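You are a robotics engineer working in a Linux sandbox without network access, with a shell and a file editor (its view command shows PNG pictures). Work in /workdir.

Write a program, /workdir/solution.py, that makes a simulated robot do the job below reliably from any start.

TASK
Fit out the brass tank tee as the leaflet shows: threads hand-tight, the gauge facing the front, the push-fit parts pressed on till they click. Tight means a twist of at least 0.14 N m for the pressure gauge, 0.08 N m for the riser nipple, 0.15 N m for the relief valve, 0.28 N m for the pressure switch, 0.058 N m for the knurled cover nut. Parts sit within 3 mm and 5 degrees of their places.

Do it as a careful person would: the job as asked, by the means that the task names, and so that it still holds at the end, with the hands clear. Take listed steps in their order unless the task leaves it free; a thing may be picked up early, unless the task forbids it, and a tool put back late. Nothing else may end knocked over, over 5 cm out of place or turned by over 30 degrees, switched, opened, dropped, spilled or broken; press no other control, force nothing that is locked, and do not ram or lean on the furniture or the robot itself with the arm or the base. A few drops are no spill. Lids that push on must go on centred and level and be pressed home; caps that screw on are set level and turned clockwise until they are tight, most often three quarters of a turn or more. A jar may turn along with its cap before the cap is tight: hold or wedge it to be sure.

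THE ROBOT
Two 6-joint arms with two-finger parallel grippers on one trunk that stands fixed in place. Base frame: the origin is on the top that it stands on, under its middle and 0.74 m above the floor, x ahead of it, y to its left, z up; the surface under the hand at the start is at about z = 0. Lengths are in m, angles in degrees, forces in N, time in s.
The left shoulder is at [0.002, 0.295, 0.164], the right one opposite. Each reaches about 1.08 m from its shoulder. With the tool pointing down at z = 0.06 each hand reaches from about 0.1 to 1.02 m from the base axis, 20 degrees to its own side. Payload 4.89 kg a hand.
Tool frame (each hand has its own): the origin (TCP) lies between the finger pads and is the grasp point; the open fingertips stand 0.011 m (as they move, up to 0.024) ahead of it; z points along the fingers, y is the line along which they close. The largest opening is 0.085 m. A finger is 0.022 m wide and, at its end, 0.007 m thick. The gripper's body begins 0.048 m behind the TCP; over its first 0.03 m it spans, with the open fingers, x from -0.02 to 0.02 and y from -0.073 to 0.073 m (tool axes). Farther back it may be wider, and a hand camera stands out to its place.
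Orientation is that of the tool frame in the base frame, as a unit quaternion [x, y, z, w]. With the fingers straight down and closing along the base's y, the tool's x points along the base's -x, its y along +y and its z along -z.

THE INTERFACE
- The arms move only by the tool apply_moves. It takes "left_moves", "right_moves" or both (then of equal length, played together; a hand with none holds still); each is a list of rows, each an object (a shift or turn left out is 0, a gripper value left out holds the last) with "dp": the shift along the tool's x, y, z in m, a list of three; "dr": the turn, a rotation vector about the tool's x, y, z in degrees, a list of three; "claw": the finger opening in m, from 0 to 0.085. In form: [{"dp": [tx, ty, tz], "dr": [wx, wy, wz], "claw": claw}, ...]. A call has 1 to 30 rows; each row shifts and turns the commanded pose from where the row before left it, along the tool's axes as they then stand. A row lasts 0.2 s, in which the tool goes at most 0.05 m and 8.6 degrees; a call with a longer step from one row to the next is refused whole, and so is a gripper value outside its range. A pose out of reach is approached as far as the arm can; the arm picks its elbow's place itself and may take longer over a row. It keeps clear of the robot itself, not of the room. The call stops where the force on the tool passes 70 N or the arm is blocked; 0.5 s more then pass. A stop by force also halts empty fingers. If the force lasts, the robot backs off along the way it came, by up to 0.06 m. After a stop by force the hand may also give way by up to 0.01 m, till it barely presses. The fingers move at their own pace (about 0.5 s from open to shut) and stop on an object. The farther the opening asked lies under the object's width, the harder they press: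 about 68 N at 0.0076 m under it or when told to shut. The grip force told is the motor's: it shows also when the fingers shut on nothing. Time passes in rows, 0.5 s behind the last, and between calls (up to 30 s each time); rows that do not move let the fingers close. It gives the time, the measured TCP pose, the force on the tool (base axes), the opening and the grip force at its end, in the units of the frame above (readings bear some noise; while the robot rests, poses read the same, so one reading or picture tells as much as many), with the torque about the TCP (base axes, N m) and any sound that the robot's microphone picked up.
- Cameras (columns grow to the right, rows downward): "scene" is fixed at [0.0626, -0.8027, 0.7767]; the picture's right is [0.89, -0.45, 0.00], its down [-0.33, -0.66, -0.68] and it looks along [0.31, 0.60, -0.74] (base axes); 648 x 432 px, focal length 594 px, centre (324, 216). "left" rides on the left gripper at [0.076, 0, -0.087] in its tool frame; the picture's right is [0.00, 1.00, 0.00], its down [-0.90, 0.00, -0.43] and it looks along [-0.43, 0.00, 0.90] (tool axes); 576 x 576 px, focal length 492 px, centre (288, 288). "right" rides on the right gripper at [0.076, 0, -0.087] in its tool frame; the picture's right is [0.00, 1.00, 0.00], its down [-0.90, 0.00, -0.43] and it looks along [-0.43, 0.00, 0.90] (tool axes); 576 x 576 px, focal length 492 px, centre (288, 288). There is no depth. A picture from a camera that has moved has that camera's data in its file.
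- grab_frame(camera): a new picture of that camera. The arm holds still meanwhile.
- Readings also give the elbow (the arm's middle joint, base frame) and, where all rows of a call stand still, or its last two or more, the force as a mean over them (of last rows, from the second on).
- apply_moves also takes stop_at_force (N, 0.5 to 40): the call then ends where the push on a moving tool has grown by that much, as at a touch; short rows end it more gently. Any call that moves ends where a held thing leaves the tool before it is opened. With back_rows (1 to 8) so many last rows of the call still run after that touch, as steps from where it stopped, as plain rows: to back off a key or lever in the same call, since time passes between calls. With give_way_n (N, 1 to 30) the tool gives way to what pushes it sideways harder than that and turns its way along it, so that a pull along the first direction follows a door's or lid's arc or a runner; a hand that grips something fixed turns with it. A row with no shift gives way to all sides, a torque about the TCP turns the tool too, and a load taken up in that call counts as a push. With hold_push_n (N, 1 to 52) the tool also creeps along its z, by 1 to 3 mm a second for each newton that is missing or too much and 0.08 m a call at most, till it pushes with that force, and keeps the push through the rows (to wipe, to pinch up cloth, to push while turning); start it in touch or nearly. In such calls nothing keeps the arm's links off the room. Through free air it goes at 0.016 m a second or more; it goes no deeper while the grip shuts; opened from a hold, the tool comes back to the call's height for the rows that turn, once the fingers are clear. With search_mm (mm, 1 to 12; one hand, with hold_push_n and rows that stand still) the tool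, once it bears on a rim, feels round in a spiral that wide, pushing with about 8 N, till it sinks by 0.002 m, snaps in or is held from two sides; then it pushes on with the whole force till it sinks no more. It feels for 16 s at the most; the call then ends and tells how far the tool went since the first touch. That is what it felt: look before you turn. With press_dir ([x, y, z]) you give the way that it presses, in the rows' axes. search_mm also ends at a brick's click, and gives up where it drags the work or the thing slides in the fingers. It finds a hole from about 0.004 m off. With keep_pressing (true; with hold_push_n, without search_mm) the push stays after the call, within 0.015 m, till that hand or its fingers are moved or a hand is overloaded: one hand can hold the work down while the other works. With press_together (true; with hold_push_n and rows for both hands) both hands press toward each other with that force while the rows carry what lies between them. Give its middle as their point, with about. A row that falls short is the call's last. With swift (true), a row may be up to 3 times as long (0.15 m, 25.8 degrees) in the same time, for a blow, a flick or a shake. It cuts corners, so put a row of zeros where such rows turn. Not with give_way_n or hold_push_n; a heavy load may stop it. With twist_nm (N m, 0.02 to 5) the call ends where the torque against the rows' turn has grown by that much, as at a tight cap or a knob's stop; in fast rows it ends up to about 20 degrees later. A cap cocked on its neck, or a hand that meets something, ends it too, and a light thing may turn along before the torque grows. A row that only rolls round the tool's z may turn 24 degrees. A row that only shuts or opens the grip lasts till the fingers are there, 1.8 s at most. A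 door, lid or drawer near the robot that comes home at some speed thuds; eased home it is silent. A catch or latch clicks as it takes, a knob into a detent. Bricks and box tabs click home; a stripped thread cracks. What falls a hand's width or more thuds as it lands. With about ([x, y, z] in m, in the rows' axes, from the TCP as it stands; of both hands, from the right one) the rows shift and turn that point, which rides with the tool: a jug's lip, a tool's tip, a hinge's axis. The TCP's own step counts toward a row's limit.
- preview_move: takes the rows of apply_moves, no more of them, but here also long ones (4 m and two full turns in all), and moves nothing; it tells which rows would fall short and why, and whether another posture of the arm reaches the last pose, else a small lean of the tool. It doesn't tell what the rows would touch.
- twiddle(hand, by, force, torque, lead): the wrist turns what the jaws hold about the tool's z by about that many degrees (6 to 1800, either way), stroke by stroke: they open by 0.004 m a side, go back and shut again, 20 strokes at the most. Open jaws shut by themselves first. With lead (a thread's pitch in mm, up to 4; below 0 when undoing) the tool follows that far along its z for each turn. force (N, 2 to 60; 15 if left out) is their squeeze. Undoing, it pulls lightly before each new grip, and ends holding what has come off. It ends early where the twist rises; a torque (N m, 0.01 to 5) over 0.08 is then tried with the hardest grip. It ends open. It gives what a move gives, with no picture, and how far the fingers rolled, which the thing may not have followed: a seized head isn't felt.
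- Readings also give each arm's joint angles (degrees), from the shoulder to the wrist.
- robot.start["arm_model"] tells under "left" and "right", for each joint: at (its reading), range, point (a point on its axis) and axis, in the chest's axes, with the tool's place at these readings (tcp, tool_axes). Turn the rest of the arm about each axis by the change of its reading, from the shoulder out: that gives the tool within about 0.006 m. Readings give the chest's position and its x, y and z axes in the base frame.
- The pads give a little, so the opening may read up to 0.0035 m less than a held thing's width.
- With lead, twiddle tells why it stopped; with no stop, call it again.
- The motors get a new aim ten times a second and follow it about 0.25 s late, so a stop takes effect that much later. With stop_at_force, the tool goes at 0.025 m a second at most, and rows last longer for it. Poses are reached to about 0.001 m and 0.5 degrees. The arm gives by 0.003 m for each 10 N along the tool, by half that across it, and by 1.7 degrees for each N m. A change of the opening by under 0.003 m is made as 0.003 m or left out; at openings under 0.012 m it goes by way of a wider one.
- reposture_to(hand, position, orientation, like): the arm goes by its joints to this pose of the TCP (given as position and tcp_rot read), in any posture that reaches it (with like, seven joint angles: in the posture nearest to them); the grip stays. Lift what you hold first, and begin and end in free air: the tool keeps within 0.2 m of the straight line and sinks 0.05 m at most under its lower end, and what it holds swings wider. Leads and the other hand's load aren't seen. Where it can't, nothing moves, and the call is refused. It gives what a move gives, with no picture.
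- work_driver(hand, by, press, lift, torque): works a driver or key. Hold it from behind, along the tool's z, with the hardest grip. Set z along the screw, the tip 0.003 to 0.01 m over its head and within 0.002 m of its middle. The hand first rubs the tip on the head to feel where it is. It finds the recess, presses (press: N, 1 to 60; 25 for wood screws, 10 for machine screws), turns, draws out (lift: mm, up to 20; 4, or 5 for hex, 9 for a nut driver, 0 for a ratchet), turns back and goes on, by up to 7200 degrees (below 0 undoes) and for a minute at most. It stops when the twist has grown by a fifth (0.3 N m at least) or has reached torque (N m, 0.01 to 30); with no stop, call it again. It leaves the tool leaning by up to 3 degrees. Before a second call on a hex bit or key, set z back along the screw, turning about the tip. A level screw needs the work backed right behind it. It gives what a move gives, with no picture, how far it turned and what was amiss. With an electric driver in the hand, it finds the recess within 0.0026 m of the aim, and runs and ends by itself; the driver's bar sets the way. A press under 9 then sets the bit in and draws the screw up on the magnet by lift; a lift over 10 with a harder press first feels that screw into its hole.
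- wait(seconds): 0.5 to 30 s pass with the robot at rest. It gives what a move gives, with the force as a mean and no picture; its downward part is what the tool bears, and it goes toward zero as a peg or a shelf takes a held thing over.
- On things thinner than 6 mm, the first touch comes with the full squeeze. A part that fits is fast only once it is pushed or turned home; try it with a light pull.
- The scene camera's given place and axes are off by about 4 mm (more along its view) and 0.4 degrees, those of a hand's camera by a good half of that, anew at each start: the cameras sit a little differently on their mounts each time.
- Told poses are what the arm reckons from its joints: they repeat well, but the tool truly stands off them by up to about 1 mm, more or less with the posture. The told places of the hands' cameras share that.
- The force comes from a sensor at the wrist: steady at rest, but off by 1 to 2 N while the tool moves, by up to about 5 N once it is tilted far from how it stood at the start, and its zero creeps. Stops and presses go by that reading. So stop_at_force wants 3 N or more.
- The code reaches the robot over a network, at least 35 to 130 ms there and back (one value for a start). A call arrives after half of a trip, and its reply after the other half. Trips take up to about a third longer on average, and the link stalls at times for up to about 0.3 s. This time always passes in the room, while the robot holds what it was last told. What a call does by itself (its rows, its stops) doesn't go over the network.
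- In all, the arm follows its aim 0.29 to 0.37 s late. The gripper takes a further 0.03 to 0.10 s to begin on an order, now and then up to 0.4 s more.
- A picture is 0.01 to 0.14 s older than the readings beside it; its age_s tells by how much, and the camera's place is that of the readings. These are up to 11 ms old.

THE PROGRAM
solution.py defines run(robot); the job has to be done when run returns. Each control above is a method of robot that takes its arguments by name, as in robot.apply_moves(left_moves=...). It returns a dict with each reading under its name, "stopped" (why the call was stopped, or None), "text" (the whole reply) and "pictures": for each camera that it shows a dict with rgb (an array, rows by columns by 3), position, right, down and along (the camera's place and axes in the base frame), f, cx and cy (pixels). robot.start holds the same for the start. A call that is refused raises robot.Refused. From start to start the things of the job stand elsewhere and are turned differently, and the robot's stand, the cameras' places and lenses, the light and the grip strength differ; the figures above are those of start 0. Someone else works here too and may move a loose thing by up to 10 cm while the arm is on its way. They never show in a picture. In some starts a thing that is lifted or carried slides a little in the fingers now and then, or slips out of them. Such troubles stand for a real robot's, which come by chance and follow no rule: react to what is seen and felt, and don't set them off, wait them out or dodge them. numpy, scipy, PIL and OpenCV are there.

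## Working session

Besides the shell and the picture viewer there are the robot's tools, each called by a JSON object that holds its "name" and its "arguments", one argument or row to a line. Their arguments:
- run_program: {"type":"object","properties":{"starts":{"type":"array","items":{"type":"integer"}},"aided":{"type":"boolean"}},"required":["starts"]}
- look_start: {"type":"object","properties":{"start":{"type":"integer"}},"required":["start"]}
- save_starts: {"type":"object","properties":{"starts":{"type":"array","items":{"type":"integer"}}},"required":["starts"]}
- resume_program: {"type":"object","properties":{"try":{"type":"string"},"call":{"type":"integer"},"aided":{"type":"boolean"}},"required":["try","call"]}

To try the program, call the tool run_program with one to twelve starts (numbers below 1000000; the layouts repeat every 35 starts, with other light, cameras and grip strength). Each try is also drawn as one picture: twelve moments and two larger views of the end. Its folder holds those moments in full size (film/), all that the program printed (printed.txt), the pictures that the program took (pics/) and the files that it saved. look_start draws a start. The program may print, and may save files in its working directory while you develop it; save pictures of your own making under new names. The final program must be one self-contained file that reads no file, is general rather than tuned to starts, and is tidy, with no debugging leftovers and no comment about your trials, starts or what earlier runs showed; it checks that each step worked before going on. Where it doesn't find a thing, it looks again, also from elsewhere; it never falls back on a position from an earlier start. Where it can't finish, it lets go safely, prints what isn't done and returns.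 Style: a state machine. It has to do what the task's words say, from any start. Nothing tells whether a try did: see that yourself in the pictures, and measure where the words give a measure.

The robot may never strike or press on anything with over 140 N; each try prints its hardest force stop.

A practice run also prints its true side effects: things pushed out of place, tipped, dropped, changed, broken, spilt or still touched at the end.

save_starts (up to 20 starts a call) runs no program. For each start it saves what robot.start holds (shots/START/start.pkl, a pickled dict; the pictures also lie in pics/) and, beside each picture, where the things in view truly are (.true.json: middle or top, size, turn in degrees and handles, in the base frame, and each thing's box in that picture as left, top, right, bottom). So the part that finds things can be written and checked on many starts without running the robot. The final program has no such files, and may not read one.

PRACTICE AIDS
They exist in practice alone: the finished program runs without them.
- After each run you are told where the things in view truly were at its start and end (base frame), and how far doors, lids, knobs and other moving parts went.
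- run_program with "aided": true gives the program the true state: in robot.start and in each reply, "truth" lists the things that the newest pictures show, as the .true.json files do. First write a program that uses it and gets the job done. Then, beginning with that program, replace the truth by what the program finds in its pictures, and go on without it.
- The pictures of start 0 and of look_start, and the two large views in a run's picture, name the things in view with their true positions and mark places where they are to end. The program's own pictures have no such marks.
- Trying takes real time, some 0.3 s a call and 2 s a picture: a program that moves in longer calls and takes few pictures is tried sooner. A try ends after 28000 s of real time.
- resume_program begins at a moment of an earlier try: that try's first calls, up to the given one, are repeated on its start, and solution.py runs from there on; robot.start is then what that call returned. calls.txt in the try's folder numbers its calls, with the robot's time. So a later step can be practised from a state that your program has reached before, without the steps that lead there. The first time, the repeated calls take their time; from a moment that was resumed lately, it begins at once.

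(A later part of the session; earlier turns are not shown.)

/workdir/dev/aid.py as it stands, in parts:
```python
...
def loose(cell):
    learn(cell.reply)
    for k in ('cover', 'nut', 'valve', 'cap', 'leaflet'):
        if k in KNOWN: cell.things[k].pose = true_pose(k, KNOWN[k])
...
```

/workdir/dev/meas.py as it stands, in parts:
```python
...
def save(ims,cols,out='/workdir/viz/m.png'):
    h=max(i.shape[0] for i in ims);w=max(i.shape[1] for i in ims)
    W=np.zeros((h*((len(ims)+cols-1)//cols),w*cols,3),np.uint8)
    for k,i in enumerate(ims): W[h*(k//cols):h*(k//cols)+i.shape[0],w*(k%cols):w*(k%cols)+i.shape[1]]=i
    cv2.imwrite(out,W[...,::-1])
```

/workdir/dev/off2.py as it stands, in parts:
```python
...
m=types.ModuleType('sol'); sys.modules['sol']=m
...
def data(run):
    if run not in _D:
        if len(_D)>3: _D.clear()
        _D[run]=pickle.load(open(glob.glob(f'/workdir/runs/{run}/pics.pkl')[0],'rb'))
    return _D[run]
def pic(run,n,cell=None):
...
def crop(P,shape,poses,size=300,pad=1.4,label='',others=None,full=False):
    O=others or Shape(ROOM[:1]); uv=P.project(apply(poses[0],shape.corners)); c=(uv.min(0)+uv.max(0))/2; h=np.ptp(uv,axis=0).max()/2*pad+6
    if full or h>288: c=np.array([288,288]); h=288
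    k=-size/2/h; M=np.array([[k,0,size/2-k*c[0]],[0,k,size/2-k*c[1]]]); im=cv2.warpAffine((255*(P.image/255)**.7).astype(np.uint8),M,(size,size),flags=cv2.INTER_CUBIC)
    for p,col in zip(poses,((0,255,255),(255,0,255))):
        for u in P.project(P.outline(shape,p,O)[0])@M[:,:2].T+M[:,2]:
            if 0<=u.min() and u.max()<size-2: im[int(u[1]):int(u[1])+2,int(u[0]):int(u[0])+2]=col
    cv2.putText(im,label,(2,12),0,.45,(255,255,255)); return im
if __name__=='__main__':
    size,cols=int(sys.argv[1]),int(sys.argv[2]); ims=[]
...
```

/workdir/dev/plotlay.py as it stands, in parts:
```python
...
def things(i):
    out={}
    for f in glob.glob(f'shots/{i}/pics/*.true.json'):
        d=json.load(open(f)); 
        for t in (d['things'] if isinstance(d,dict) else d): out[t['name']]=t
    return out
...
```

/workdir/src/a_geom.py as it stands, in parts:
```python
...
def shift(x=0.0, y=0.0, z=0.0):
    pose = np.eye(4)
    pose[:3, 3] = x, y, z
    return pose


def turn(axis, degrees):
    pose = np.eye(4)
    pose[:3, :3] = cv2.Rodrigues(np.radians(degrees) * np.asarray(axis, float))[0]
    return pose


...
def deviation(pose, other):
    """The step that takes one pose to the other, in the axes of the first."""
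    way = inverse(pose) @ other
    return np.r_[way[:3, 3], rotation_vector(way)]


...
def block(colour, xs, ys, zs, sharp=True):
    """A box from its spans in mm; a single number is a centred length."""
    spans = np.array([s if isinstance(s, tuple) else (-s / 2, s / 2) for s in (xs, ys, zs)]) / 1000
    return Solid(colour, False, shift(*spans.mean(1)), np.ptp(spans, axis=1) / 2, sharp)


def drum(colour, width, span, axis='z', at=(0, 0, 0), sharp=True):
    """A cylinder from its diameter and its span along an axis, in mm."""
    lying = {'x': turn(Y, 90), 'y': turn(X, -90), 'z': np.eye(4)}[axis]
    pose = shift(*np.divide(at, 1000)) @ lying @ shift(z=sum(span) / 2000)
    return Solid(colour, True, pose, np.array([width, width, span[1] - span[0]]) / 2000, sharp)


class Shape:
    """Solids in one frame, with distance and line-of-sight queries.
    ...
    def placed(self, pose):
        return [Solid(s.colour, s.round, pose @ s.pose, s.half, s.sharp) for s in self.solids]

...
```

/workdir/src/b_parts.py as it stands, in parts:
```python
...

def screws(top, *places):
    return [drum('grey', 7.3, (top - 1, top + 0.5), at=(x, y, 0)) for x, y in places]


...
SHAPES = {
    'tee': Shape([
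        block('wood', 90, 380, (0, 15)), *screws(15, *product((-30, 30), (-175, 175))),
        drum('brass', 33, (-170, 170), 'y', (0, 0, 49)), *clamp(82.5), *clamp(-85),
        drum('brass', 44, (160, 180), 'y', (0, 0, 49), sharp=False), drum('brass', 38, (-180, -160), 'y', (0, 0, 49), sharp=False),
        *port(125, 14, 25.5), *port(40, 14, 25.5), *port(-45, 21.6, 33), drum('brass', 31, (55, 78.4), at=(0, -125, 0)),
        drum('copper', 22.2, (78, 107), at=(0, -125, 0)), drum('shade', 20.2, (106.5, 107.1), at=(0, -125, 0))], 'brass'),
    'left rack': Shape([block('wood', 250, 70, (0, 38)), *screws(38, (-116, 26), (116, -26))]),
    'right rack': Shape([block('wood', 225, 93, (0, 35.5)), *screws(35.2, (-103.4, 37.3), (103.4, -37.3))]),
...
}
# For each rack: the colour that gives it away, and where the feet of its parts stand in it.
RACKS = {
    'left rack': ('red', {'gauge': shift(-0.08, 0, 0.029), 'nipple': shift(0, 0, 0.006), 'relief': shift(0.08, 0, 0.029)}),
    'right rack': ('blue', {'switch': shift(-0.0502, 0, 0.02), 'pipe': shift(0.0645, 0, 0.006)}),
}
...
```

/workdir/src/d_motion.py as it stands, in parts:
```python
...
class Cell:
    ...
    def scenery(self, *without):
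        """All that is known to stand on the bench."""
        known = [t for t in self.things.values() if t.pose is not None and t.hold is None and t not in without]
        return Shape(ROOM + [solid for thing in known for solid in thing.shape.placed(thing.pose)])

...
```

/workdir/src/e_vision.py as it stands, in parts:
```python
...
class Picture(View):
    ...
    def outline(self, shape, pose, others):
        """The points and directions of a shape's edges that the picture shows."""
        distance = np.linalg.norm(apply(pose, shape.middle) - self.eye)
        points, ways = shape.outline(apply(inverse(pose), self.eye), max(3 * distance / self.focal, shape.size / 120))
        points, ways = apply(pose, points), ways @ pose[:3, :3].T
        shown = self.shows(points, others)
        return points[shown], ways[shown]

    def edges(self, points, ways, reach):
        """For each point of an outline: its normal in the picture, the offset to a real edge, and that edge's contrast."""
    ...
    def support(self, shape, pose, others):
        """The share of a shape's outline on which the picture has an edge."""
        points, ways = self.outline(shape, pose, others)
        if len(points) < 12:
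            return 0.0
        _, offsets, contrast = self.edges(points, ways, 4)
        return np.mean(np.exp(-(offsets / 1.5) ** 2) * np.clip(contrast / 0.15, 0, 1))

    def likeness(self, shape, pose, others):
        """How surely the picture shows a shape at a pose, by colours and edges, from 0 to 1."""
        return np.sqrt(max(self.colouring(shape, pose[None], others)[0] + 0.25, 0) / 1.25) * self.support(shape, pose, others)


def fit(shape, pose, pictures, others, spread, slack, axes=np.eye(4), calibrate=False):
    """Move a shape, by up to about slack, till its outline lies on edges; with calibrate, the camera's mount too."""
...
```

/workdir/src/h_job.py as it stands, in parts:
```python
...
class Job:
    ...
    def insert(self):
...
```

{"name": "run_program", "arguments": {
  "starts": [0,21,1,48],
  "aided": true
}}

```text
start 0: the program ran to its end; ended at 502 s after 224 calls; force stops 0; side effects: none; picture: runs/023_start0/film.png
truly, at the start (base frame, m): switch cover middle [0.445, -0.39, 0.026], turned 22.0 degrees; pressure gauge middle [0.266, 0.09, 0.067], turned -90.0 degrees; relief valve middle [0.423, 0.09, 0.067], turned -90.0 degrees; riser nipple middle [0.346, 0.09, 0.057], turned -90.0 degrees; pressure switch middle [0.296, -0.49, 0.064], turned -90.0 degrees; knurled cover nut middle [0.497, -0.492, 0.008], turned -83.0 degrees; push-fit ball valve middle [0.42, 0.299, 0.019], turned 95.0 degrees; blue pipe stub middle [0.411, -0.49, 0.061], turned -90.0 degrees; leaflet middle [0.635, -0.249, 0.133], turned -95.0 degrees
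truly, at the end (base frame, m): switch cover middle [0.445, -0.39, 0.026], turned 22.0 degrees; relief valve middle [0.423, 0.09, 0.067], turned -90.0 degrees; riser nipple middle [0.346, 0.09, 0.057], turned -90.0 degrees; pressure switch middle [0.296, -0.49, 0.064], turned -90.0 degrees; knurled cover nut middle [0.497, -0.492, 0.008], turned -83.0 degrees; push-fit ball valve middle [0.42, 0.299, 0.019], turned 95.0 degrees; blue pipe stub middle [0.411, -0.49, 0.061], turned -90.0 degrees; push-fit end cap middle [0.136, -0.108, 0.016], turned 101.0 degrees

start 21: the program ran to its end; ended at 680 s after 261 calls; force stops 0; side effects: none; picture: runs/023_start21/film.png
truly, at the start (base frame, m): switch cover middle [0.143, -0.212, 0.026], turned 72.0 degrees; pressure gauge middle [0.267, 0.24, 0.067], turned -90.0 degrees; relief valve middle [0.423, 0.24, 0.067], turned -90.0 degrees; riser nipple middle [0.346, 0.24, 0.057], turned -90.0 degrees; pressure switch middle [0.296, -0.34, 0.064], turned -90.0 degrees; knurled cover nut middle [0.458, -0.242, 0.008], turned -111.0 degrees; push-fit ball valve middle [0.572, 0.314, 0.019], turned -37.0 degrees; blue pipe stub middle [0.411, -0.34, 0.061], turned -90.0 degrees; push-fit end cap middle [0.572, 0.201, 0.016], turned -176.0 degrees; leaflet middle [0.616, -0.097, 0.133], turned -96.0 degrees
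truly, at the end (base frame, m): relief valve middle [0.423, 0.24, 0.067], turned -90.0 degrees; riser nipple middle [0.346, 0.24, 0.057], turned -90.0 degrees; pressure switch middle [0.296, -0.34, 0.064], turned -90.0 degrees; knurled cover nut middle [0.458, -0.242, 0.008], turned -111.0 degrees; push-fit ball valve middle [0.572, 0.314, 0.019], turned -37.0 degrees; blue pipe stub middle [0.411, -0.34, 0.061], turned -90.0 degrees; push-fit end cap middle [0.572, 0.201, 0.016], turned -176.0 degrees; leaflet middle [0.618, -0.098, 0.133], turned -96.0 degrees

start 1: the program ran to its end; ended at 616 s after 250 calls; force stops 0; side effects: none; picture: runs/023_start1/film.png
truly, at the start (base frame, m): switch cover middle [0.368, -0.483, 0.026], turned -74.0 degrees; pressure gauge middle [0.266, 0.24, 0.067], turned -90.0 degrees; relief valve middle [0.423, 0.24, 0.067], turned -90.0 degrees; riser nipple middle [0.346, 0.24, 0.057], turned -90.0 degrees; pressure switch middle [0.296, -0.34, 0.064], turned -90.0 degrees; knurled cover nut middle [0.438, -0.264, 0.008], turned -61.0 degrees; push-fit ball valve middle [0.547, 0.218, 0.019], turned -117.0 degrees; blue pipe stub middle [0.411, -0.34, 0.061], turned -90.0 degrees; push-fit end cap middle [0.422, 0.009, 0.016], turned 33.0 degrees; leaflet middle [0.578, -0.143, 0.133], turned -92.0 degrees
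truly, at the end (base frame, m): switch cover middle [0.368, -0.483, 0.026], turned -74.0 degrees; pressure switch middle [0.296, -0.34, 0.064], turned -90.0 degrees; knurled cover nut middle [0.438, -0.264, 0.008], turned -61.0 degrees; push-fit ball valve middle [0.547, 0.218, 0.019], turned -117.0 degrees; blue pipe stub middle [0.411, -0.34, 0.061], turned -90.0 degrees; push-fit end cap middle [0.422, 0.009, 0.016], turned 33.0 degrees; leaflet middle [0.578, -0.143, 0.133], turned -92.0 degrees

start 48: the program ran to its end; ended at 341 s after 80 calls; force stops 0; side effects: none; picture: runs/023_start48/film.png
truly, at the start (base frame, m): switch cover middle [0.434, -0.549, 0.026], turned -174.0 degrees; pressure gauge middle [0.266, 0.14, 0.067], turned -90.0 degrees; relief valve middle [0.423, 0.14, 0.067], turned -90.0 degrees; riser nipple middle [0.346, 0.14, 0.057], turned -90.0 degrees; pressure switch middle [0.296, -0.44, 0.064], turned -90.0 degrees; push-fit ball valve middle [0.192, 0.315, 0.019], turned 85.0 degrees; blue pipe stub middle [0.411, -0.44, 0.061], turned -90.0 degrees; push-fit end cap middle [0.091, 0.007, 0.016], turned 59.0 degrees; leaflet middle [0.563, -0.145, 0.133], turned -71.0 degrees
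truly, at the end (base frame, m): switch cover middle [0.434, -0.549, 0.026], turned -174.0 degrees; pressure gauge middle [0.266, 0.14, 0.067], turned -90.0 degrees; relief valve middle [0.423, 0.14, 0.067], turned -90.0 degrees; riser nipple middle [0.346, 0.14, 0.057], turned -90.0 degrees; pressure switch middle [0.296, -0.44, 0.064], turned -90.0 degrees; knurled cover nut middle [0.21, -0.288, 0.008], turned 160.0 degrees; push-fit ball valve middle [0.192, 0.315, 0.019], turned 85.0 degrees; blue pipe stub middle [0.411, -0.44, 0.061], turned -90.0 degrees; push-fit end cap middle [0.091, 0.007, 0.016], turned 59.0 degrees
pressure gauge: the right camera could not be checked on the tee
pressure gauge: the right camera could not be checked on the tee
pressure gauge: the right camera could not be checked on the tee
pressure gauge: the right camera could not be checked on the tee
pressure gauge: the right camera could not be checked on the tee
pressure gauge: the right camera could not be checked on the tee
Not done: pressure gauge, riser nipple, relief valve, pressure switch, switch cover, knurled cover nut, ball valve, blue pipe, end cap
```

```bash
cd /workdir; for s in 0 21 1 48; do echo == $s; grep -v "^    see" runs/023_start$s/log.txt | cut -c1-170 | grep -v END | head -24; done; grep "see" runs/023_start48/log.txt
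```

```text
== 0
look_around gauge None t=0 real=0
  located tee 5 [ 318.1 -198.8    0. ] y-0.2 up[-0. -0.  1.] 
  located leaflet 12 [ 652.7 -254.7    0. ] y-5.7 up[-0. -0.  1.] true [0.635, -0.249, 0.133] y-5 t0 z0.0
  calibrated left [0.2 0.3 0.1] [0.15 0.07 0.06] [ 317.  -199.6    0. ] y0.2 up[-0.  0.  1.]
  calibrated right [-0.4  1.6  5.2] [-0.03  0.16 -0.03] [ 316.8 -200.4    0. ] y-0.2 up[ 0. -0.  1.]
  located left rack 21 [346.3  90.4  -0. ] y0.2 up[ 0. -0.  1.] 
  located right rack 22 [ 346.6 -492.3   -0. ] y-0.6 up[-0.  0.  1.] 
  located cover 23 [585.9 -75.3  -0. ] y174.8 up[-0. -0.  1.] true [0.445, -0.39, 0.026] y112 t0 z0.0
  located valve 24 [462.  294.7  16.7] y-174.9 up[-0.3   0.95 -0.  ] true [0.42, 0.299, 0.019] y-175 t90 z-0.011
  located cap 25 [ 137.2 -110.1   -0. ] y12.0 up[ 0. -0.  1.] true [0.136, -0.108, 0.016] y-169 t0 z0.0
  located nut 26 [ 498.  -492.4   -0. ] y6.4 up[-0.  0.  1.] true [0.497, -0.492, 0.008] y7 t0 z0.0
ROUND left rack [27, 28, 29, 30, 31, 32]
ROUND right rack [33, 34, 35, 36, 37, 38]
ROUND gauge [39, 40, 41, 42, 43, 44]
ROUND nipple [45, 46, 47, 48, 49, 50]
ROUND relief [51, 52, 53, 54, 55, 56]
ROUND switch [57, 58, 59, 60, 61, 62]
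ROUND cover []
ROUND nut [63, 64, 65, 66, 67, 68]
ROUND valve [69, 70, 71, 72, 73, 74]
ROUND pipe [75, 76, 77, 78, 79, 80]
ROUND cap [81, 82, 83, 84, 85, 86]
== 21
look_around gauge None t=0 real=0
  located tee 3 [317.  -47.9  -0. ] y-0.2 up[0. 0. 1.] 
  located leaflet 4 [633.7 -99.6   0. ] y-6.3 up[-0.  0.  1.] true [0.616, -0.097, 0.133] y-6 t0 z0.0
  calibrated left [-0.3  0.8  0.4] [-0.   -0.08  0.06] [315.9 -49.4  -0. ] y-0.0 up[-0.  0.  1.]
  calibrated right [ 1.2 -1.2 -1.3] [ 0.   -0.06  0.01] [316.4 -50.6  -0. ] y-0.2 up[-0. -0.  1.]
  located left rack 18 [345.9 240.5   0. ] y0.0 up[0. 0. 1.] 
  located right rack 19 [ 346.6 -339.2   -0. ] y-1.0 up[-0. -0.  1.] 
  located cover 21 [ 143.  -211.8   -0. ] y162.4 up[0. 0. 1.] true [0.143, -0.212, 0.026] y162 t0 z0.0
  located valve 22 [540.3 286.7  15.5] y55.9 up[-0.26  0.96  0.01] true [0.572, 0.314, 0.019] y53 t90 z-0.011
  located cap 23 [572.6 201.4  -0. ] y-1.6 up[-0.  0.  1.] true [0.572, 0.201, 0.016] y-86 t0 z0.0
  located nut 24 [ 457.4 -242.6   -0. ] y-4.0 up[0. 0. 1.] true [0.458, -0.242, 0.008] y-21 t0 z0.0
ROUND left rack [25, 26, 27, 28, 29, 30]
ROUND right rack [31, 32, 33, 34, 35, 36]
ROUND gauge [37, 38, 39, 40, 41, 42]
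ROUND nipple [43, 44, 45, 46, 47]
ROUND relief [48, 49, 50, 51, 52, 53]
ROUND switch [54, 55, 56, 57, 58]
ROUND cover [59, 60, 61, 62, 63, 64]
ROUND nut [65, 66, 67, 68, 69, 70]
ROUND valve [71, 72, 73, 74, 75, 76]
ROUND pipe [77, 78, 79, 80, 81, 82]
ROUND cap [83, 84, 85, 86, 87, 88]
== 1
look_around gauge None t=0 real=0
  located tee 3 [314.8 -49.    0. ] y-0.2 up[-0. -0.  1.] 
  located leaflet 15 [ 577.8 -140.2    0. ] y-4.6 up[-0.  0.  1.] true [0.578, -0.143, 0.133] y-2 t0 z0.0
  calibrated left [0.8 1.  5.1] [ 0.2   0.09 -0.23] [316.1 -49.6   0. ] y-0.0 up[ 0. -0.  1.]
  calibrated right [-1.1  2.2  0.2] [-0.09 -0.19 -0.03] [316.5 -50.2   0. ] y0.2 up[-0. -0.  1.]
  located left rack 24 [344.2 240.4  -0. ] y-0.1 up[ 0. -0.  1.] 
  located right rack 25 [ 347.  -342.2   -0. ] y0.1 up[0. 0. 1.] 
  located cover 28 [ 368.9 -482.4   -0. ] y16.3 up[-0. -0.  1.] true [0.368, -0.483, 0.026] y16 t0 z0.0
  located valve 29 [514.  243.5  16.9] y-26.4 up[-0.27  0.96  0.  ] true [0.547, 0.218, 0.019] y-27 t90 z-0.011
  located cap 30 [422.2   9.2  -0. ] y-1.6 up[ 0. -0.  1.] true [0.422, 0.009, 0.016] y123 t0 z0.0
  located nut 31 [ 438.9 -264.2   -0. ] y-2.4 up[-0.  0.  1.] true [0.438, -0.264, 0.008] y29 t0 z0.0
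ROUND left rack [32, 33, 34, 35, 36]
ROUND right rack [37, 38, 39, 40, 41, 42]
ROUND gauge [43, 44, 45, 46, 47, 48]
ROUND nipple [49, 50, 51, 52, 53]
ROUND relief [54, 55, 56, 57, 58, 59]
ROUND switch [60, 61, 62, 63, 64]
ROUND cover [65, 66, 67, 68, 69, 70]
ROUND nut [71, 72, 73, 74, 75]
ROUND valve [76, 77, 78, 79, 80, 81]
ROUND pipe [82, 83, 84, 85, 86, 87]
ROUND cap [88, 89, 90, 91, 92, 93]
== 48
look_around gauge None t=0 real=0
  located tee 3 [ 319.5 -149.6   -0. ] y0.0 up[-0. -0.  1.] 
  located leaflet 5 [ 582.9 -146.5    0. ] y19.4 up[-0.  0.  1.] true [0.563, -0.145, 0.133] y19 t0 z0.0
  calibrated left [-2.6 -0.9 -3.6] [ 0.23 -0.01  0.04] [ 315.8 -149.9   -0. ] y-0.1 up[-0.  0.  1.]
SETBACK look_around the right camera could not be checked on the tee true [0.266, 0.14, 0.067] y0 t0 z0.029
recover gauge None t=46 real=109
look_around gauge None t=46 real=109
  calibrated left [-1.8 -1.  -3.6] [ 0.24 -0.13  0.08] [ 315.9 -150.3   -0. ] y-0.1 up[-0.  0.  1.]
SETBACK look_around the right camera could not be checked on the tee true [0.266, 0.14, 0.067] y0 t0 z0.029
recover gauge None t=105 real=206
look_around gauge None t=105 real=206
  calibrated left [-2.2 -1.2 -3.7] [ 0.22 -0.09  0.09] [ 315.8 -149.7   -0. ] y-0.1 up[-0.  0.  1.]
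SETBACK look_around the right camera could not be checked on the tee true [0.266, 0.14, 0.067] y0 t0 z0.029
recover gauge None t=164 real=309
look_around gauge None t=164 real=309
  calibrated left [-2.6 -1.  -3.8] [ 0.24 -0.01  0.01] [ 316.  -149.8   -0. ] y-0.0 up[-0.  0.  1.]
SETBACK look_around the right camera could not be checked on the tee true [0.266, 0.14, 0.067] y0 t0 z0.029
recover gauge None t=223 real=403
look_around gauge None t=223 real=403
  calibrated left [-2.5 -1.1 -3.6] [ 0.23 -0.03  0.02] [ 315.9 -149.8    0. ] y-0.0 up[0. 0. 1.]
SETBACK look_around the right camera could not be checked on the tee true [0.266, 0.14, 0.067] y0 t0 z0.029
recover gauge None t=282 real=497
look_around gauge None t=282 real=497
  calibrated left [-2.6 -1.1 -3.6] [0.22 0.   0.05] [ 315.9 -150.    -0. ] y-0.1 up[-0.  0.  1.]
    see tee 0 ['0.17 [645 -77]'] 1.0s
    see tee 2 ['0.43 [ 319 -150]'] 0.2s
    see tee 3 ['0.49 [ 320 -150]', '0.49 [ 320 -150]', '0.22 [ 321 -317]'] 0.6s
    see leaflet 0 ['0.44 [558 -74]', '0.23 [ 587 -133]', '0.20 [521   9]'] 0.3s
    see leaflet 4 ['0.63 [ 580 -138]', '0.47 [559 -76]', '0.37 [ 563 -148]'] 0.5s
    see leaflet 5 ['0.42 [ 583 -147]', '0.37 [ 602 -201]', '0.32 [565 -95]'] 0.5s
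```

```bash
cd /workdir; cat > /tmp/v.py <<'E'
import sys; sys.path.insert(0,'/workdir/dev')
from off2 import *
ims=[]
for run,ns in (('023_start0',(12,)),('023_start21',(4,)),('023_start1',(15,)),('023_start48',(4,5)),('022_start8',(30,))):
    last=data(run)['pics'][-1]
    for n in ns:
        cell,P=pic(run,n); est=last['things']['leaflet'][0]; t=last['known']['leaflet']
        true=shift(*t['centre'][:2])@turn(Z,t['yaw']+90)
        ims.append(crop(P,SHAPES['leaflet'],[est,true],576,full=True,label=f'{run} {n}'))
save(ims,3)
E
python /tmp/v.py
```

```text
(no output)
```

View /workdir/viz/m.png

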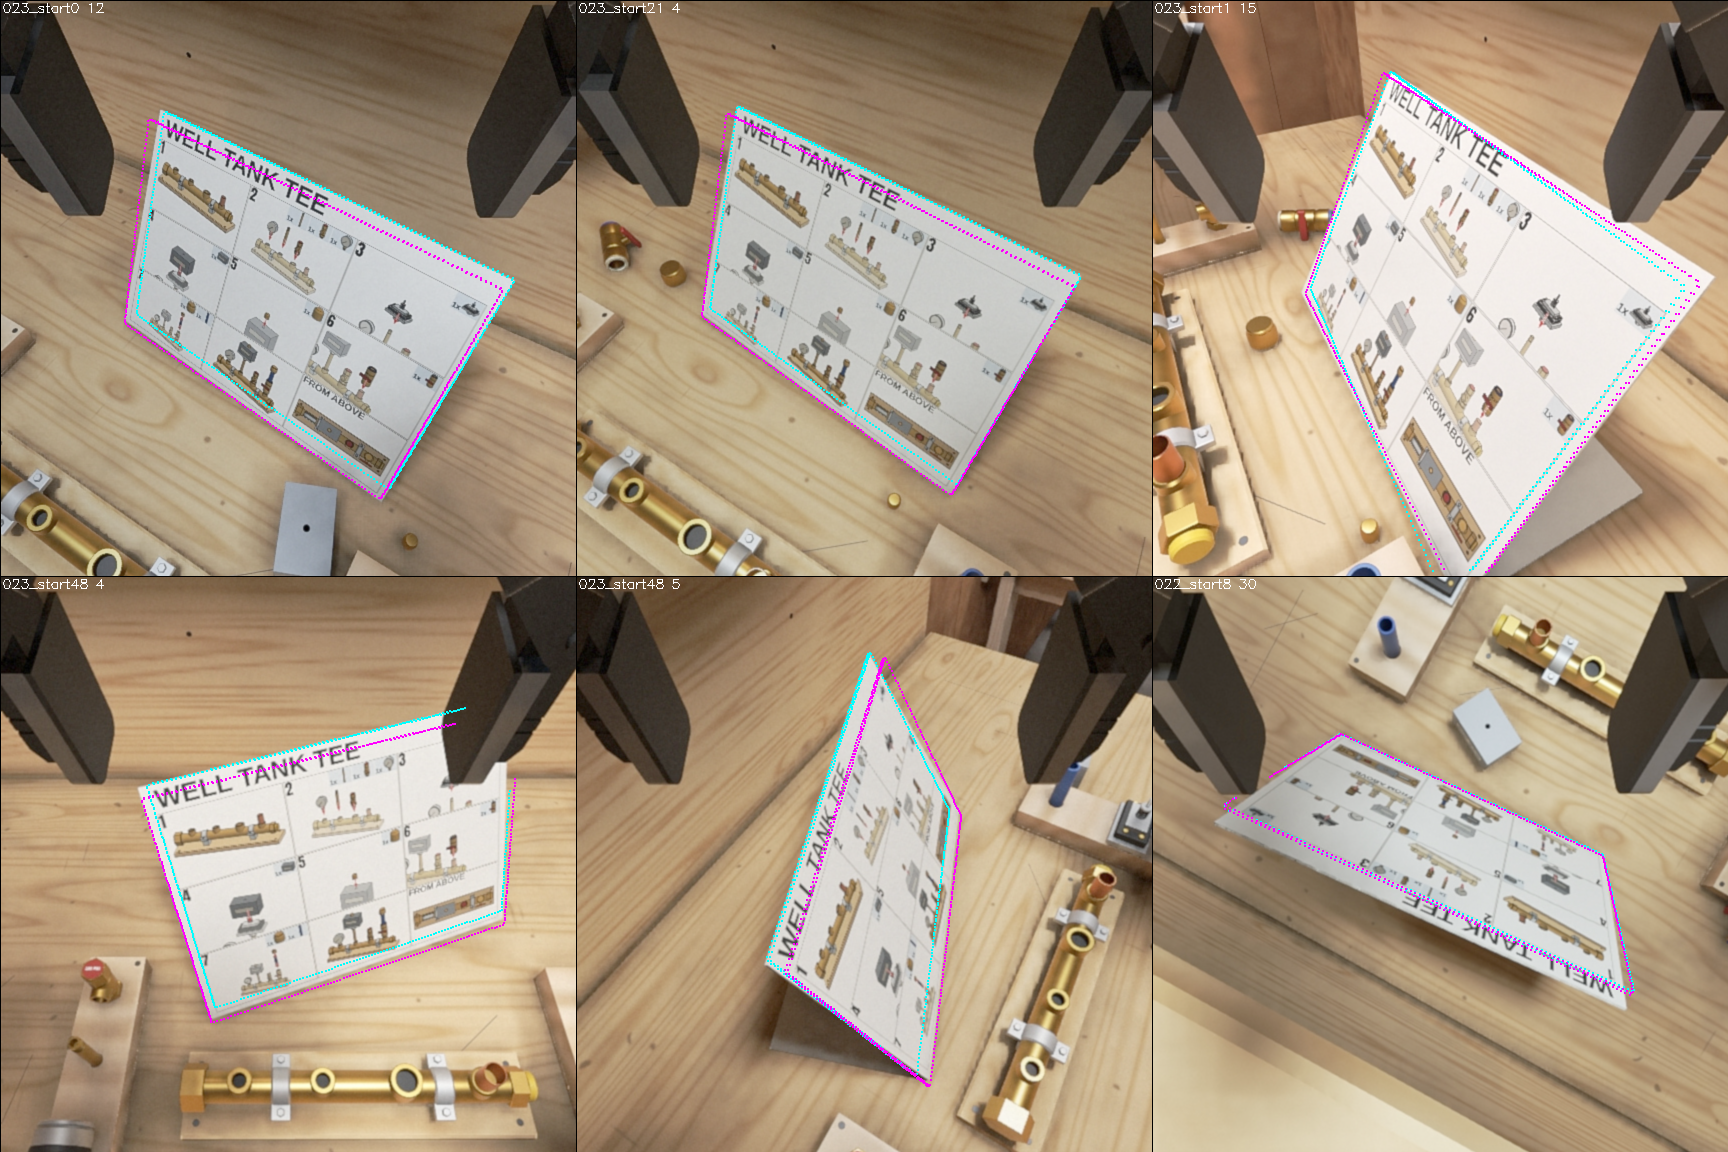

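```bash
cd /workdir; cat > dev/rnd.py <<'E'
from off2 import *
import re
def rounds(run):
    return {m[1]:eval(m[2]) for m in re.finditer(r'ROUND (.*?) (\[.*\])',open(f'/workdir/runs/{run}/log.txt').read())}
def true_tee(run):
    p=data(run)['pics'][-1]['things']['tee'][0]; return shift(.3165+.05*round((p[0,3]-.3165)/.05),.05*round(p[1,3]/.05))
def true_pose(run,name,n=-1):
    T=true_tee(run); last=data(run)['pics'][n]; k=last['known']
    if name=='tee': return T
    if name in RACKS: return T@shift(.03,.29 if 'left' in name else -.29)
    for r,(c,slots) in RACKS.items():
        if name in slots: return true_pose(run,r)@slots[name]
    if name=='valve': return last['things']['valve'][0]
    return shift(*k[name]['centre'][:2])@turn(Z,k[name]['yaw']+90)
if __name__=='__main__':
    size=int(sys.argv[1]); ims=[]
    for a in sys.argv[2:]:
        if 'start' in a: run=a; continue
        name=a.replace('_',' ')
        for n in (rounds(run)[name]*2)[:6]:
            cell,P=pic(run,n); t=cell.things[name]; O=cell.scenery(t); p=true_pose(run,name)
            ims.append(crop(P,t.shape,[p],size,pad=1.15,label=f'{a} {n} {P.likeness(t.shape,p,O):.2f}',others=O))
    save(ims,6)
E
python dev/rnd.py 330 023_start1 gauge relief valve cap
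```

```text
(no output)
```

View /workdir/viz/m.png

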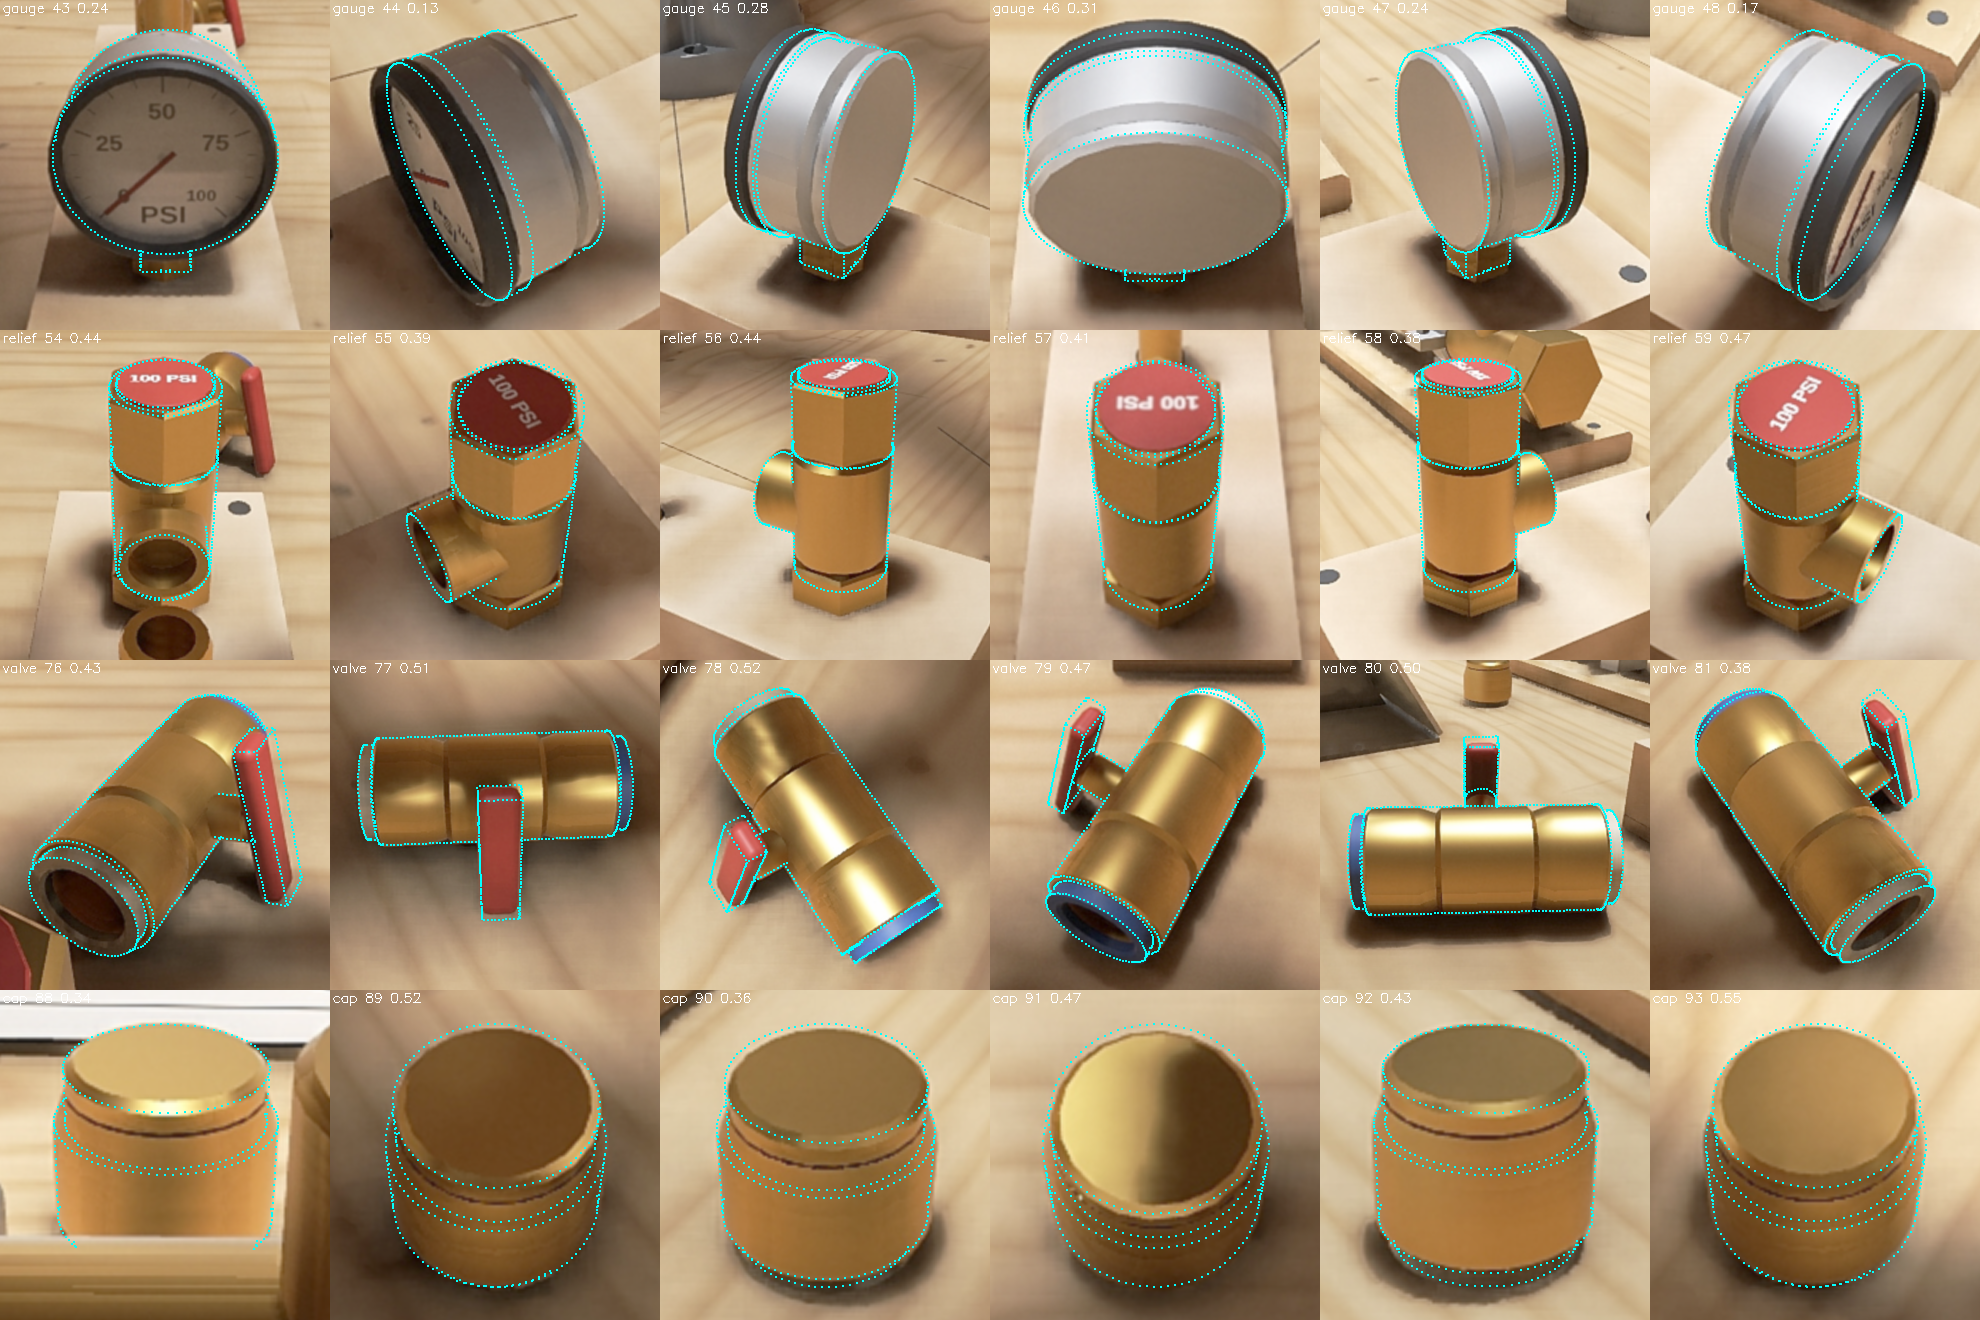

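```bash
cd /workdir; cat > dev/opt.py <<'E'
"""Coordinate ascent on <marked> numbers of a model."""
from rnd import *
RUNS=('023_start0','023_start1','023_start21')
def optimise(name,src,items,rounds_=3,steps=(1.5,.7,.3),loose=(.0007,.0007,.0002,.05,.05,.3),extra=None):
    keys={}; 
    for k,v in re.findall(r'<(\w*):?(-?[\d.]+)>',src): pass
    toks=re.findall(r'<([a-z]\w*)(?:=(-?[\d.]+))?>',src)
    for k,v in toks:
        if v: keys[k]=float(v)
    def text(): return re.sub(r'<([a-z]\w*)(?:=-?[\d.]+)?>',lambda m:f'{keys[m[1]]:.1f}'.rstrip('0').rstrip('.'),src)
    def build(): return Shape(eval(text(),globals()))
    def score(S,poses):
        tot=0
        for (P,_,O),p in zip(items,poses):
            pts,ways=P.outline(S,p,O)
            if len(pts)>12:
                _,off,c=P.edges(pts,ways,5); tot+=np.mean((.6*np.exp(-(off/1.2)**2)+.4*np.exp(-(off/3)**2))*np.clip(c/.2,0,1))
        return tot/len(items)
    for r in range(rounds_):
        S=build(); poses=[fit(S,p,[P],O,loose,.002) if r or loose[0]>.001 else p for P,p,O in items]; best=score(S,poses); first=best
        for st in steps[min(r,1):]:
            for k in keys:
                for sg in (1,-1):
                    moved=False
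                    for _ in range(4):
                        old=keys[k]; keys[k]=old+sg*st; s=score(build(),poses)
                        if s>best+2e-4: best=s; moved=True
                        else: keys[k]=old; break
                    if moved: break
        print(name,r,round(first,3),round(best,3),flush=True)
    S=build(); print(text()); print('offsets',np.mean([deviation(p,q) for (_,p,_),q in zip(items,poses)],0)*[1e3,1e3,1e3,1,1,1],'support',np.sort([P.support(S,q,O) for (P,_,O),q in zip(items,poses)]).round(2)[::3])
    return S,poses
def items_of(name,more=()):
    out=[]
    for run in RUNS:
        for n in rounds(run)[name]+[n for k in more for n in rounds(run)[k][::2]]:
            cell,P=pic(run,n); out.append((P,true_pose(run,name),cell.scenery(cell.things[name])))
    return out
MODELS={
'gauge':"[drum('grey', <a=52.6>, (<b=-10>, <c=6>), 'x', (0, 0, <z=48.6>)), drum('grey', <d=50>, (<c>, <e=11.5>), 'x', (0, 0, <z>)), drum('dark', <f=55>, (<g=-15>, <b>), 'x', (0, 0, <z>)), drum('dial', <h=48>, (<g>-0.1, <g>+1), 'x', (0, 0, <z>)), drum('brass', 15, (9, 23), sharp=False), drum('brass', 13, (0, 9))]",
'relief':"[drum('brass', 21, (0, 9)), drum('brass', 29, (9, 17), sharp=False), drum('brass', <a=27>, (<b=19>, <c=55>)), drum('brass', <d=26>, (<c>, <e=74>)), drum('red', <f=23>, (<e>, <g=75>)), drum('brass', <h=22>, (<i=-22>, 0), 'x', (0, 0, <z=36>)), drum('shade', <j=15>, (<i>-0.1, <i>+1), 'x', (0, 0, <z>))]",
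'nipple':"[drum('brass', <a=13.5>, (0, <b=102>)), drum('shade', <c=8.5>, (<b>-1, <b>+0.1))]",
'cap':"[drum('grey', <a=30>, (0, <b=4>)), drum('brass', <c=34>, (<b>, <d=24>)), drum('brass', <e=31>, (<d>, <f=29.5>)), drum('brass', <g=27>, (<f>, <h=30.5>))]",
'nut':"[drum('brass', <a=15.5>, (0, <b=13>)), drum('brass', <c=12.2>, (<b>, <d=16>))]",
'pipe':"[drum('blue', <a=22.2>, (0, <b=110>)), drum('shade', <c=17>, (<b>-1, <b>+0.1))]",
'valve':"[drum('grey', <a=30.6>, (0, <b=4>)), drum('brass', <c=34.2>, (<b>, <d=26>)), drum('brass', <c>, (<d>, 82-<d>)), drum('brass', <c>, (82-<d>, 82-<b>)), drum('blue', <a>, (82-<b>, 82)), drum('shade', <k=23>, (-0.1, 82.1)), drum('brass', <e=11.5>, (<f=-29>, 0), 'x', (0, 0, 41)), block('red', (<g=-34.5>, <f>), <h=46>, (41-<i=5.5>, 41+<i>))]",
'switch':"[drum('grey', 20, (0, 16)), block('grey', <a=56>, <b=86>, (<c=16>, <d=23>)), block('dark', <e=46.5>, <f=76>, (<d>, <g=39>)), block('grey', <h=30>, <i=51>, (<g>, <j=48>)), drum('dark', <k=13.5>, (<j>, <l=69>)), drum('grey', <m=16>, (<l>, <n=71>)), drum('grey', <o=4.6>, (<n>, <p=88>))]",
'left rack':"[block('wood', <a=250>, <b=70>, (0, <c=38>)), *screws(<c>, (-<x=116>, <y=26>), (<x>, -<y>))]",
'right rack':"[block('wood', <a=225>, <b=93>, (0, <c=35.5>)), *screws(<c>, (-<x=103.4>, <y=37.3>), (<x>, -<y>))]",
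}
if __name__=='__main__':
    for name in sys.argv[1:]:
        name=name.replace('_',' ')
        optimise(name,MODELS[name],items_of(name,{'left rack':('gauge','relief'),'right rack':('switch','pipe')}.get(name,())),loose=(.002,.002,.0005,2,2,2) if name=='valve' else (.0007,.0007,.0002,.05,.05,.3))
E
(python dev/opt.py gauge nipple cap nut pipe left_rack > /tmp/o1.txt 2>&1 &  python dev/opt.py relief valve switch right_rack > /tmp/o2.txt 2>&1; wait); cat /tmp/o1.txt /tmp/o2.txt
```

```text
gauge 0 0.447 0.592
gauge 1 0.672 0.687
gauge 2 0.714 0.714
[drum('grey', 53.7, (-9.2, 7.2), 'x', (0, 0, 48.9)), drum('grey', 49.3, (7.2, 11.5), 'x', (0, 0, 48.9)), drum('dark', 54.9, (-16.1, -9.2), 'x', (0, 0, 48.9)), drum('dial', 49.5, (-16.1-0.1, -16.1+1), 'x', (0, 0, 48.9)), drum('brass', 15, (9, 23), sharp=False), drum('brass', 13, (0, 9))]
offsets [ 0.0869  0.1697 -0.0241 -0.0001  0.0001  0.0012] support [0.65 0.67 0.7  0.71 0.72 0.74]
nipple 0 0.586 0.64
nipple 1 0.832 0.832
nipple 2 0.832 0.832
[drum('brass', 13.2, (0, 101.2)), drum('shade', 8.1, (101.2-1, 101.2+0.1))]
offsets [-0.2164  0.0985  0.0175  0.0013  0.0002 -0.    ] support [0.77 0.8  0.85 0.86 0.87 0.9 ]
cap 0 0.516 0.603
cap 1 0.668 0.671
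cap 2 0.67 0.674
[drum('grey', 31.5, (0, 4.3)), drum('brass', 34.6, (4.3, 26.7)), drum('brass', 30.7, (26.7, 29.4)), drum('brass', 27.8, (29.4, 30.8))]
offsets [-0.0563  0.042   0.0045 -0.0002 -0.0003  0.    ] support [0.6  0.66 0.67 0.68 0.7  0.71]
nut 0 0.508 0.523
nut 1 0.717 0.729
nut 2 0.732 0.733
[drum('brass', 15.5, (0, 13.6)), drum('brass', 11.7, (13.6, 16))]
offsets [ 0.5443 -0.2479 -0.0171  0.      0.0001  0.    ] support [0.69 0.71 0.73 0.73 0.76 0.76]
pipe 0 0.561 0.613
pipe 1 0.835 0.836
pipe 2 0.839 0.839
[drum('blue', 21.8, (0, 109.3)), drum('shade', 16.9, (109.3-1, 109.3+0.1))]
offsets [ 0.3898  0.0359  0.0385  0.0002 -0.0003  0.    ] support [0.77 0.8  0.82 0.85 0.87 0.87]
left rack 0 0.705 0.743
left rack 1 0.892 0.892
left rack 2 0.892 0.892
[block('wood', 249.6, 69.7, (0, 37.6)), *screws(37.6, (-116, 26), (116, -26))]
offsets [-0.2391  0.1129  0.0016  0.0023 -0.0016  0.0293] support [0.77 0.83 0.86 0.89 0.9  0.9  0.92 0.92 0.94 0.95 0.96 0.97]
relief 0 0.553 0.648
relief 1 0.736 0.749
relief 2 0.752 0.754
[drum('brass', 21, (0, 9)), drum('brass', 29, (9, 17), sharp=False), drum('brass', 26.6, (22.4, 52.7)), drum('brass', 26.3, (52.7, 73.6)), drum('red', 22.4, (73.6, 75.6)), drum('brass', 22.7, (-21.3, 0), 'x', (0, 0, 36.8)), drum('shade', 16.5, (-21.3-0.1, -21.3+1), 'x', (0, 0, 36.8))]
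offsets [-0.1965  0.0885 -0.0187  0.0012 -0.0014 -0.008 ] support [0.64 0.72 0.75 0.77 0.79 0.8 ]
valve 0 0.59 0.684
valve 1 0.732 0.744
valve 2 0.748 0.748
[drum('grey', 30.9, (0, 5)), drum('brass', 34.9, (5, 27.2)), drum('brass', 34.9, (27.2, 82-27.2)), drum('brass', 34.9, (82-27.2, 82-5)), drum('blue', 30.9, (82-5, 82)), drum('shade', 24.5, (-0.1, 82.1)), drum('brass', 12.1, (-29.4, 0), 'x', (0, 0, 41)), block('red', (-33, -29.4), 45, (41-5.5, 41+5.5))]
offsets [-0.1745  0.1416 -0.1808  0.315   0.0408  0.12  ] support [0.7  0.74 0.76 0.77 0.78 0.78]
switch 0 0.417 0.514
switch 1 0.542 0.571
switch 2 0.611 0.613
[drum('grey', 20, (0, 16)), block('grey', 55.9, 88.8, (16.6, 19.7)), block('dark', 45.8, 75.4, (19.7, 39.7)), block('grey', 29.4, 49.9, (39.7, 49.2)), drum('dark', 15.4, (49.2, 69)), drum('grey', 16.8, (69, 71)), drum('grey', 4.9, (71, 86.9))]
offsets [ 0.2487  0.0317  0.0045  0.0003  0.0002 -0.0172] support [0.57 0.58 0.61 0.62 0.66 0.71]
right rack 0 0.267 0.545
right rack 1 0.646 0.646
right rack 2 0.646 0.646
[block('wood', 225.7, 90, (0, 37.3)), *screws(37.3, (-101.1, 36.1), (101.1, -36.1))]
offsets [ 0.0726  0.0712 -0.0147  0.0018 -0.0013 -0.0753] support [0.54 0.55 0.63 0.64 0.66 0.67 0.67 0.67 0.69 0.7  0.72 0.74]
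```

```bash
cd /workdir; python - <<'E'
p='src/b_parts.py'; s=open(p).read()
a=s.index("    'left rack': Shape("); b=s.index("# For each rack")
s=s[:a]+"""    'left rack': Shape([block('wood', 250, 70, (0, 37.7)), *screws(37.7, (-116, 26), (116, -26))]),
    'right rack': Shape([block('wood', 225.7, 90, (0, 37.7)), *screws(37.7, (-101.1, 36), (101.1, -36))]),
    'leaflet': Shape([
        *Shape([block('grey', (0, 3), 420, (0, 297))]).placed(shift(-0.0965) @ turn(Y, 27)),
        block('grey', (-25, 96), 400, (0, 130), sharp=False)]),
    'gauge': Shape([
        *lathe('x', (0, 0, 48.9), -16.1, ('dial', 49.5, -16), ('dark', 55, -9.2), ('grey', 53.7, 7.2), ('grey', 49.3, 11.5)),
        drum('brass', 15, (9, 23), sharp=False), drum('brass', 13, (0, 9))], 'grey'),
    'nipple': Shape(lathe('z', (0, 0, 0), 0, ('brass', 13.2, 101.3), ('shade', 8.1, 101.4))),
    'relief': Shape([
        drum('brass', 21, (0, 9)), drum('brass', 29, (9, 22.4), sharp=False),
        *lathe('z', (0, 0, 0), 22.4, ('brass', 26.6, 52.7), ('brass', 26.3, 73.6), ('red', 22.4, 75.5)),
        *lathe('x', (0, 0, 36.8), -21.4, ('shade', 16.5, -21.3), ('brass', 22.7, 0))], sided=True),
    'switch': Shape([
        block('grey', 56, 88, (16.6, 19.7)), block('dark', 45.8, 75.4, (19.7, 39.7)), block('grey', 29.4, 50, (39.7, 49.2)),
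        drum('grey', 20, (0, 16.6)), *lathe('z', (0, 0, 0), 49.2, ('dark', 15.4, 69), ('grey', 16.8, 71), ('grey', 4.9, 87.5))]),
    'cover': Shape([block('grey', 56, 86, (0, 52)), drum('dark', 7, (51.6, 52.1))]),
    'nut': Shape(lathe('z', (0, 0, 0), 0, ('brass', 15.5, 13.6), ('brass', 11.7, 16))),
    'valve': Shape([
        *lathe('z', (0, 0, 0), -0.1, ('shade', 24.5, 0), ('grey', 30.9, 5), ('brass', 34.8, 27.2), ('brass', 34.8, 54.8), ('brass', 34.8, 77),
               ('blue', 30.9, 82), ('shade', 24.5, 82.1)),
        drum('brass', 12, (-29.4, 0), 'x', (0, 0, 41)), block('red', (-33.5, -29.4), 45.5, (35.5, 46.5))], 'brass', sided=True),
    'pipe': Shape(lathe('z', (0, 0, 0), 0, ('blue', 21.9, 109.5), ('shade', 16.9, 109.6))),
    'cap': Shape(lathe('z', (0, 0, 0), 0, ('grey', 31.2, 4.5), ('brass', 34.6, 26.7), ('brass', 30.7, 29.4), ('brass', 27.8, 30.8)), 'brass'),
}
"""+s[b:]
s=s.replace('''def screws(top''','''def lathe(axis, at, start, *sections):
    """Drums end to end from start; each section is (colour, diameter, where it ends)."""
    starts = [start] + [end for _, _, end in sections]
    return [drum(colour, width, (begin, end), axis, at) for begin, (colour, width, end) in zip(starts, sections)]


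def screws(top''')
open(p,'w').write(s)
E
python dev/rnd.py 330 023_start1 right_rack 023_start0 switch gauge
```

```text
Traceback (most recent call last):
  File "/workdir/dev/rnd.py", line 22, in <module>
    ims.append(crop(P,t.shape,[p],size,pad=1.15,label=f'{a} {n} {P.likeness(t.shape,p,O):.2f}',others=O))
                                                                 ~~~~~~~~~~^^^^^^^^^^^^^
  File "/workdir/src/e_vision.py", line 155, in likeness
    return np.sqrt(max(self.colouring(shape, pose[None], others)[0] + 0.25, 0) / 1.25) * self.support(shape, pose, others)
                       ~~~~~~~~~~~~~~^^^^^^^^^^^^^^^^^^^^^^^^^^^
  File "/workdir/src/e_vision.py", line 115, in colouring
    return total / weight - 0.6 * (sample(self.tints[shape.colour], ring) * self.frames(ring)).mean(1)
                                          ~~~~~~~~~~^^^^^^^^^^^^^^
KeyError: 'wood'
```

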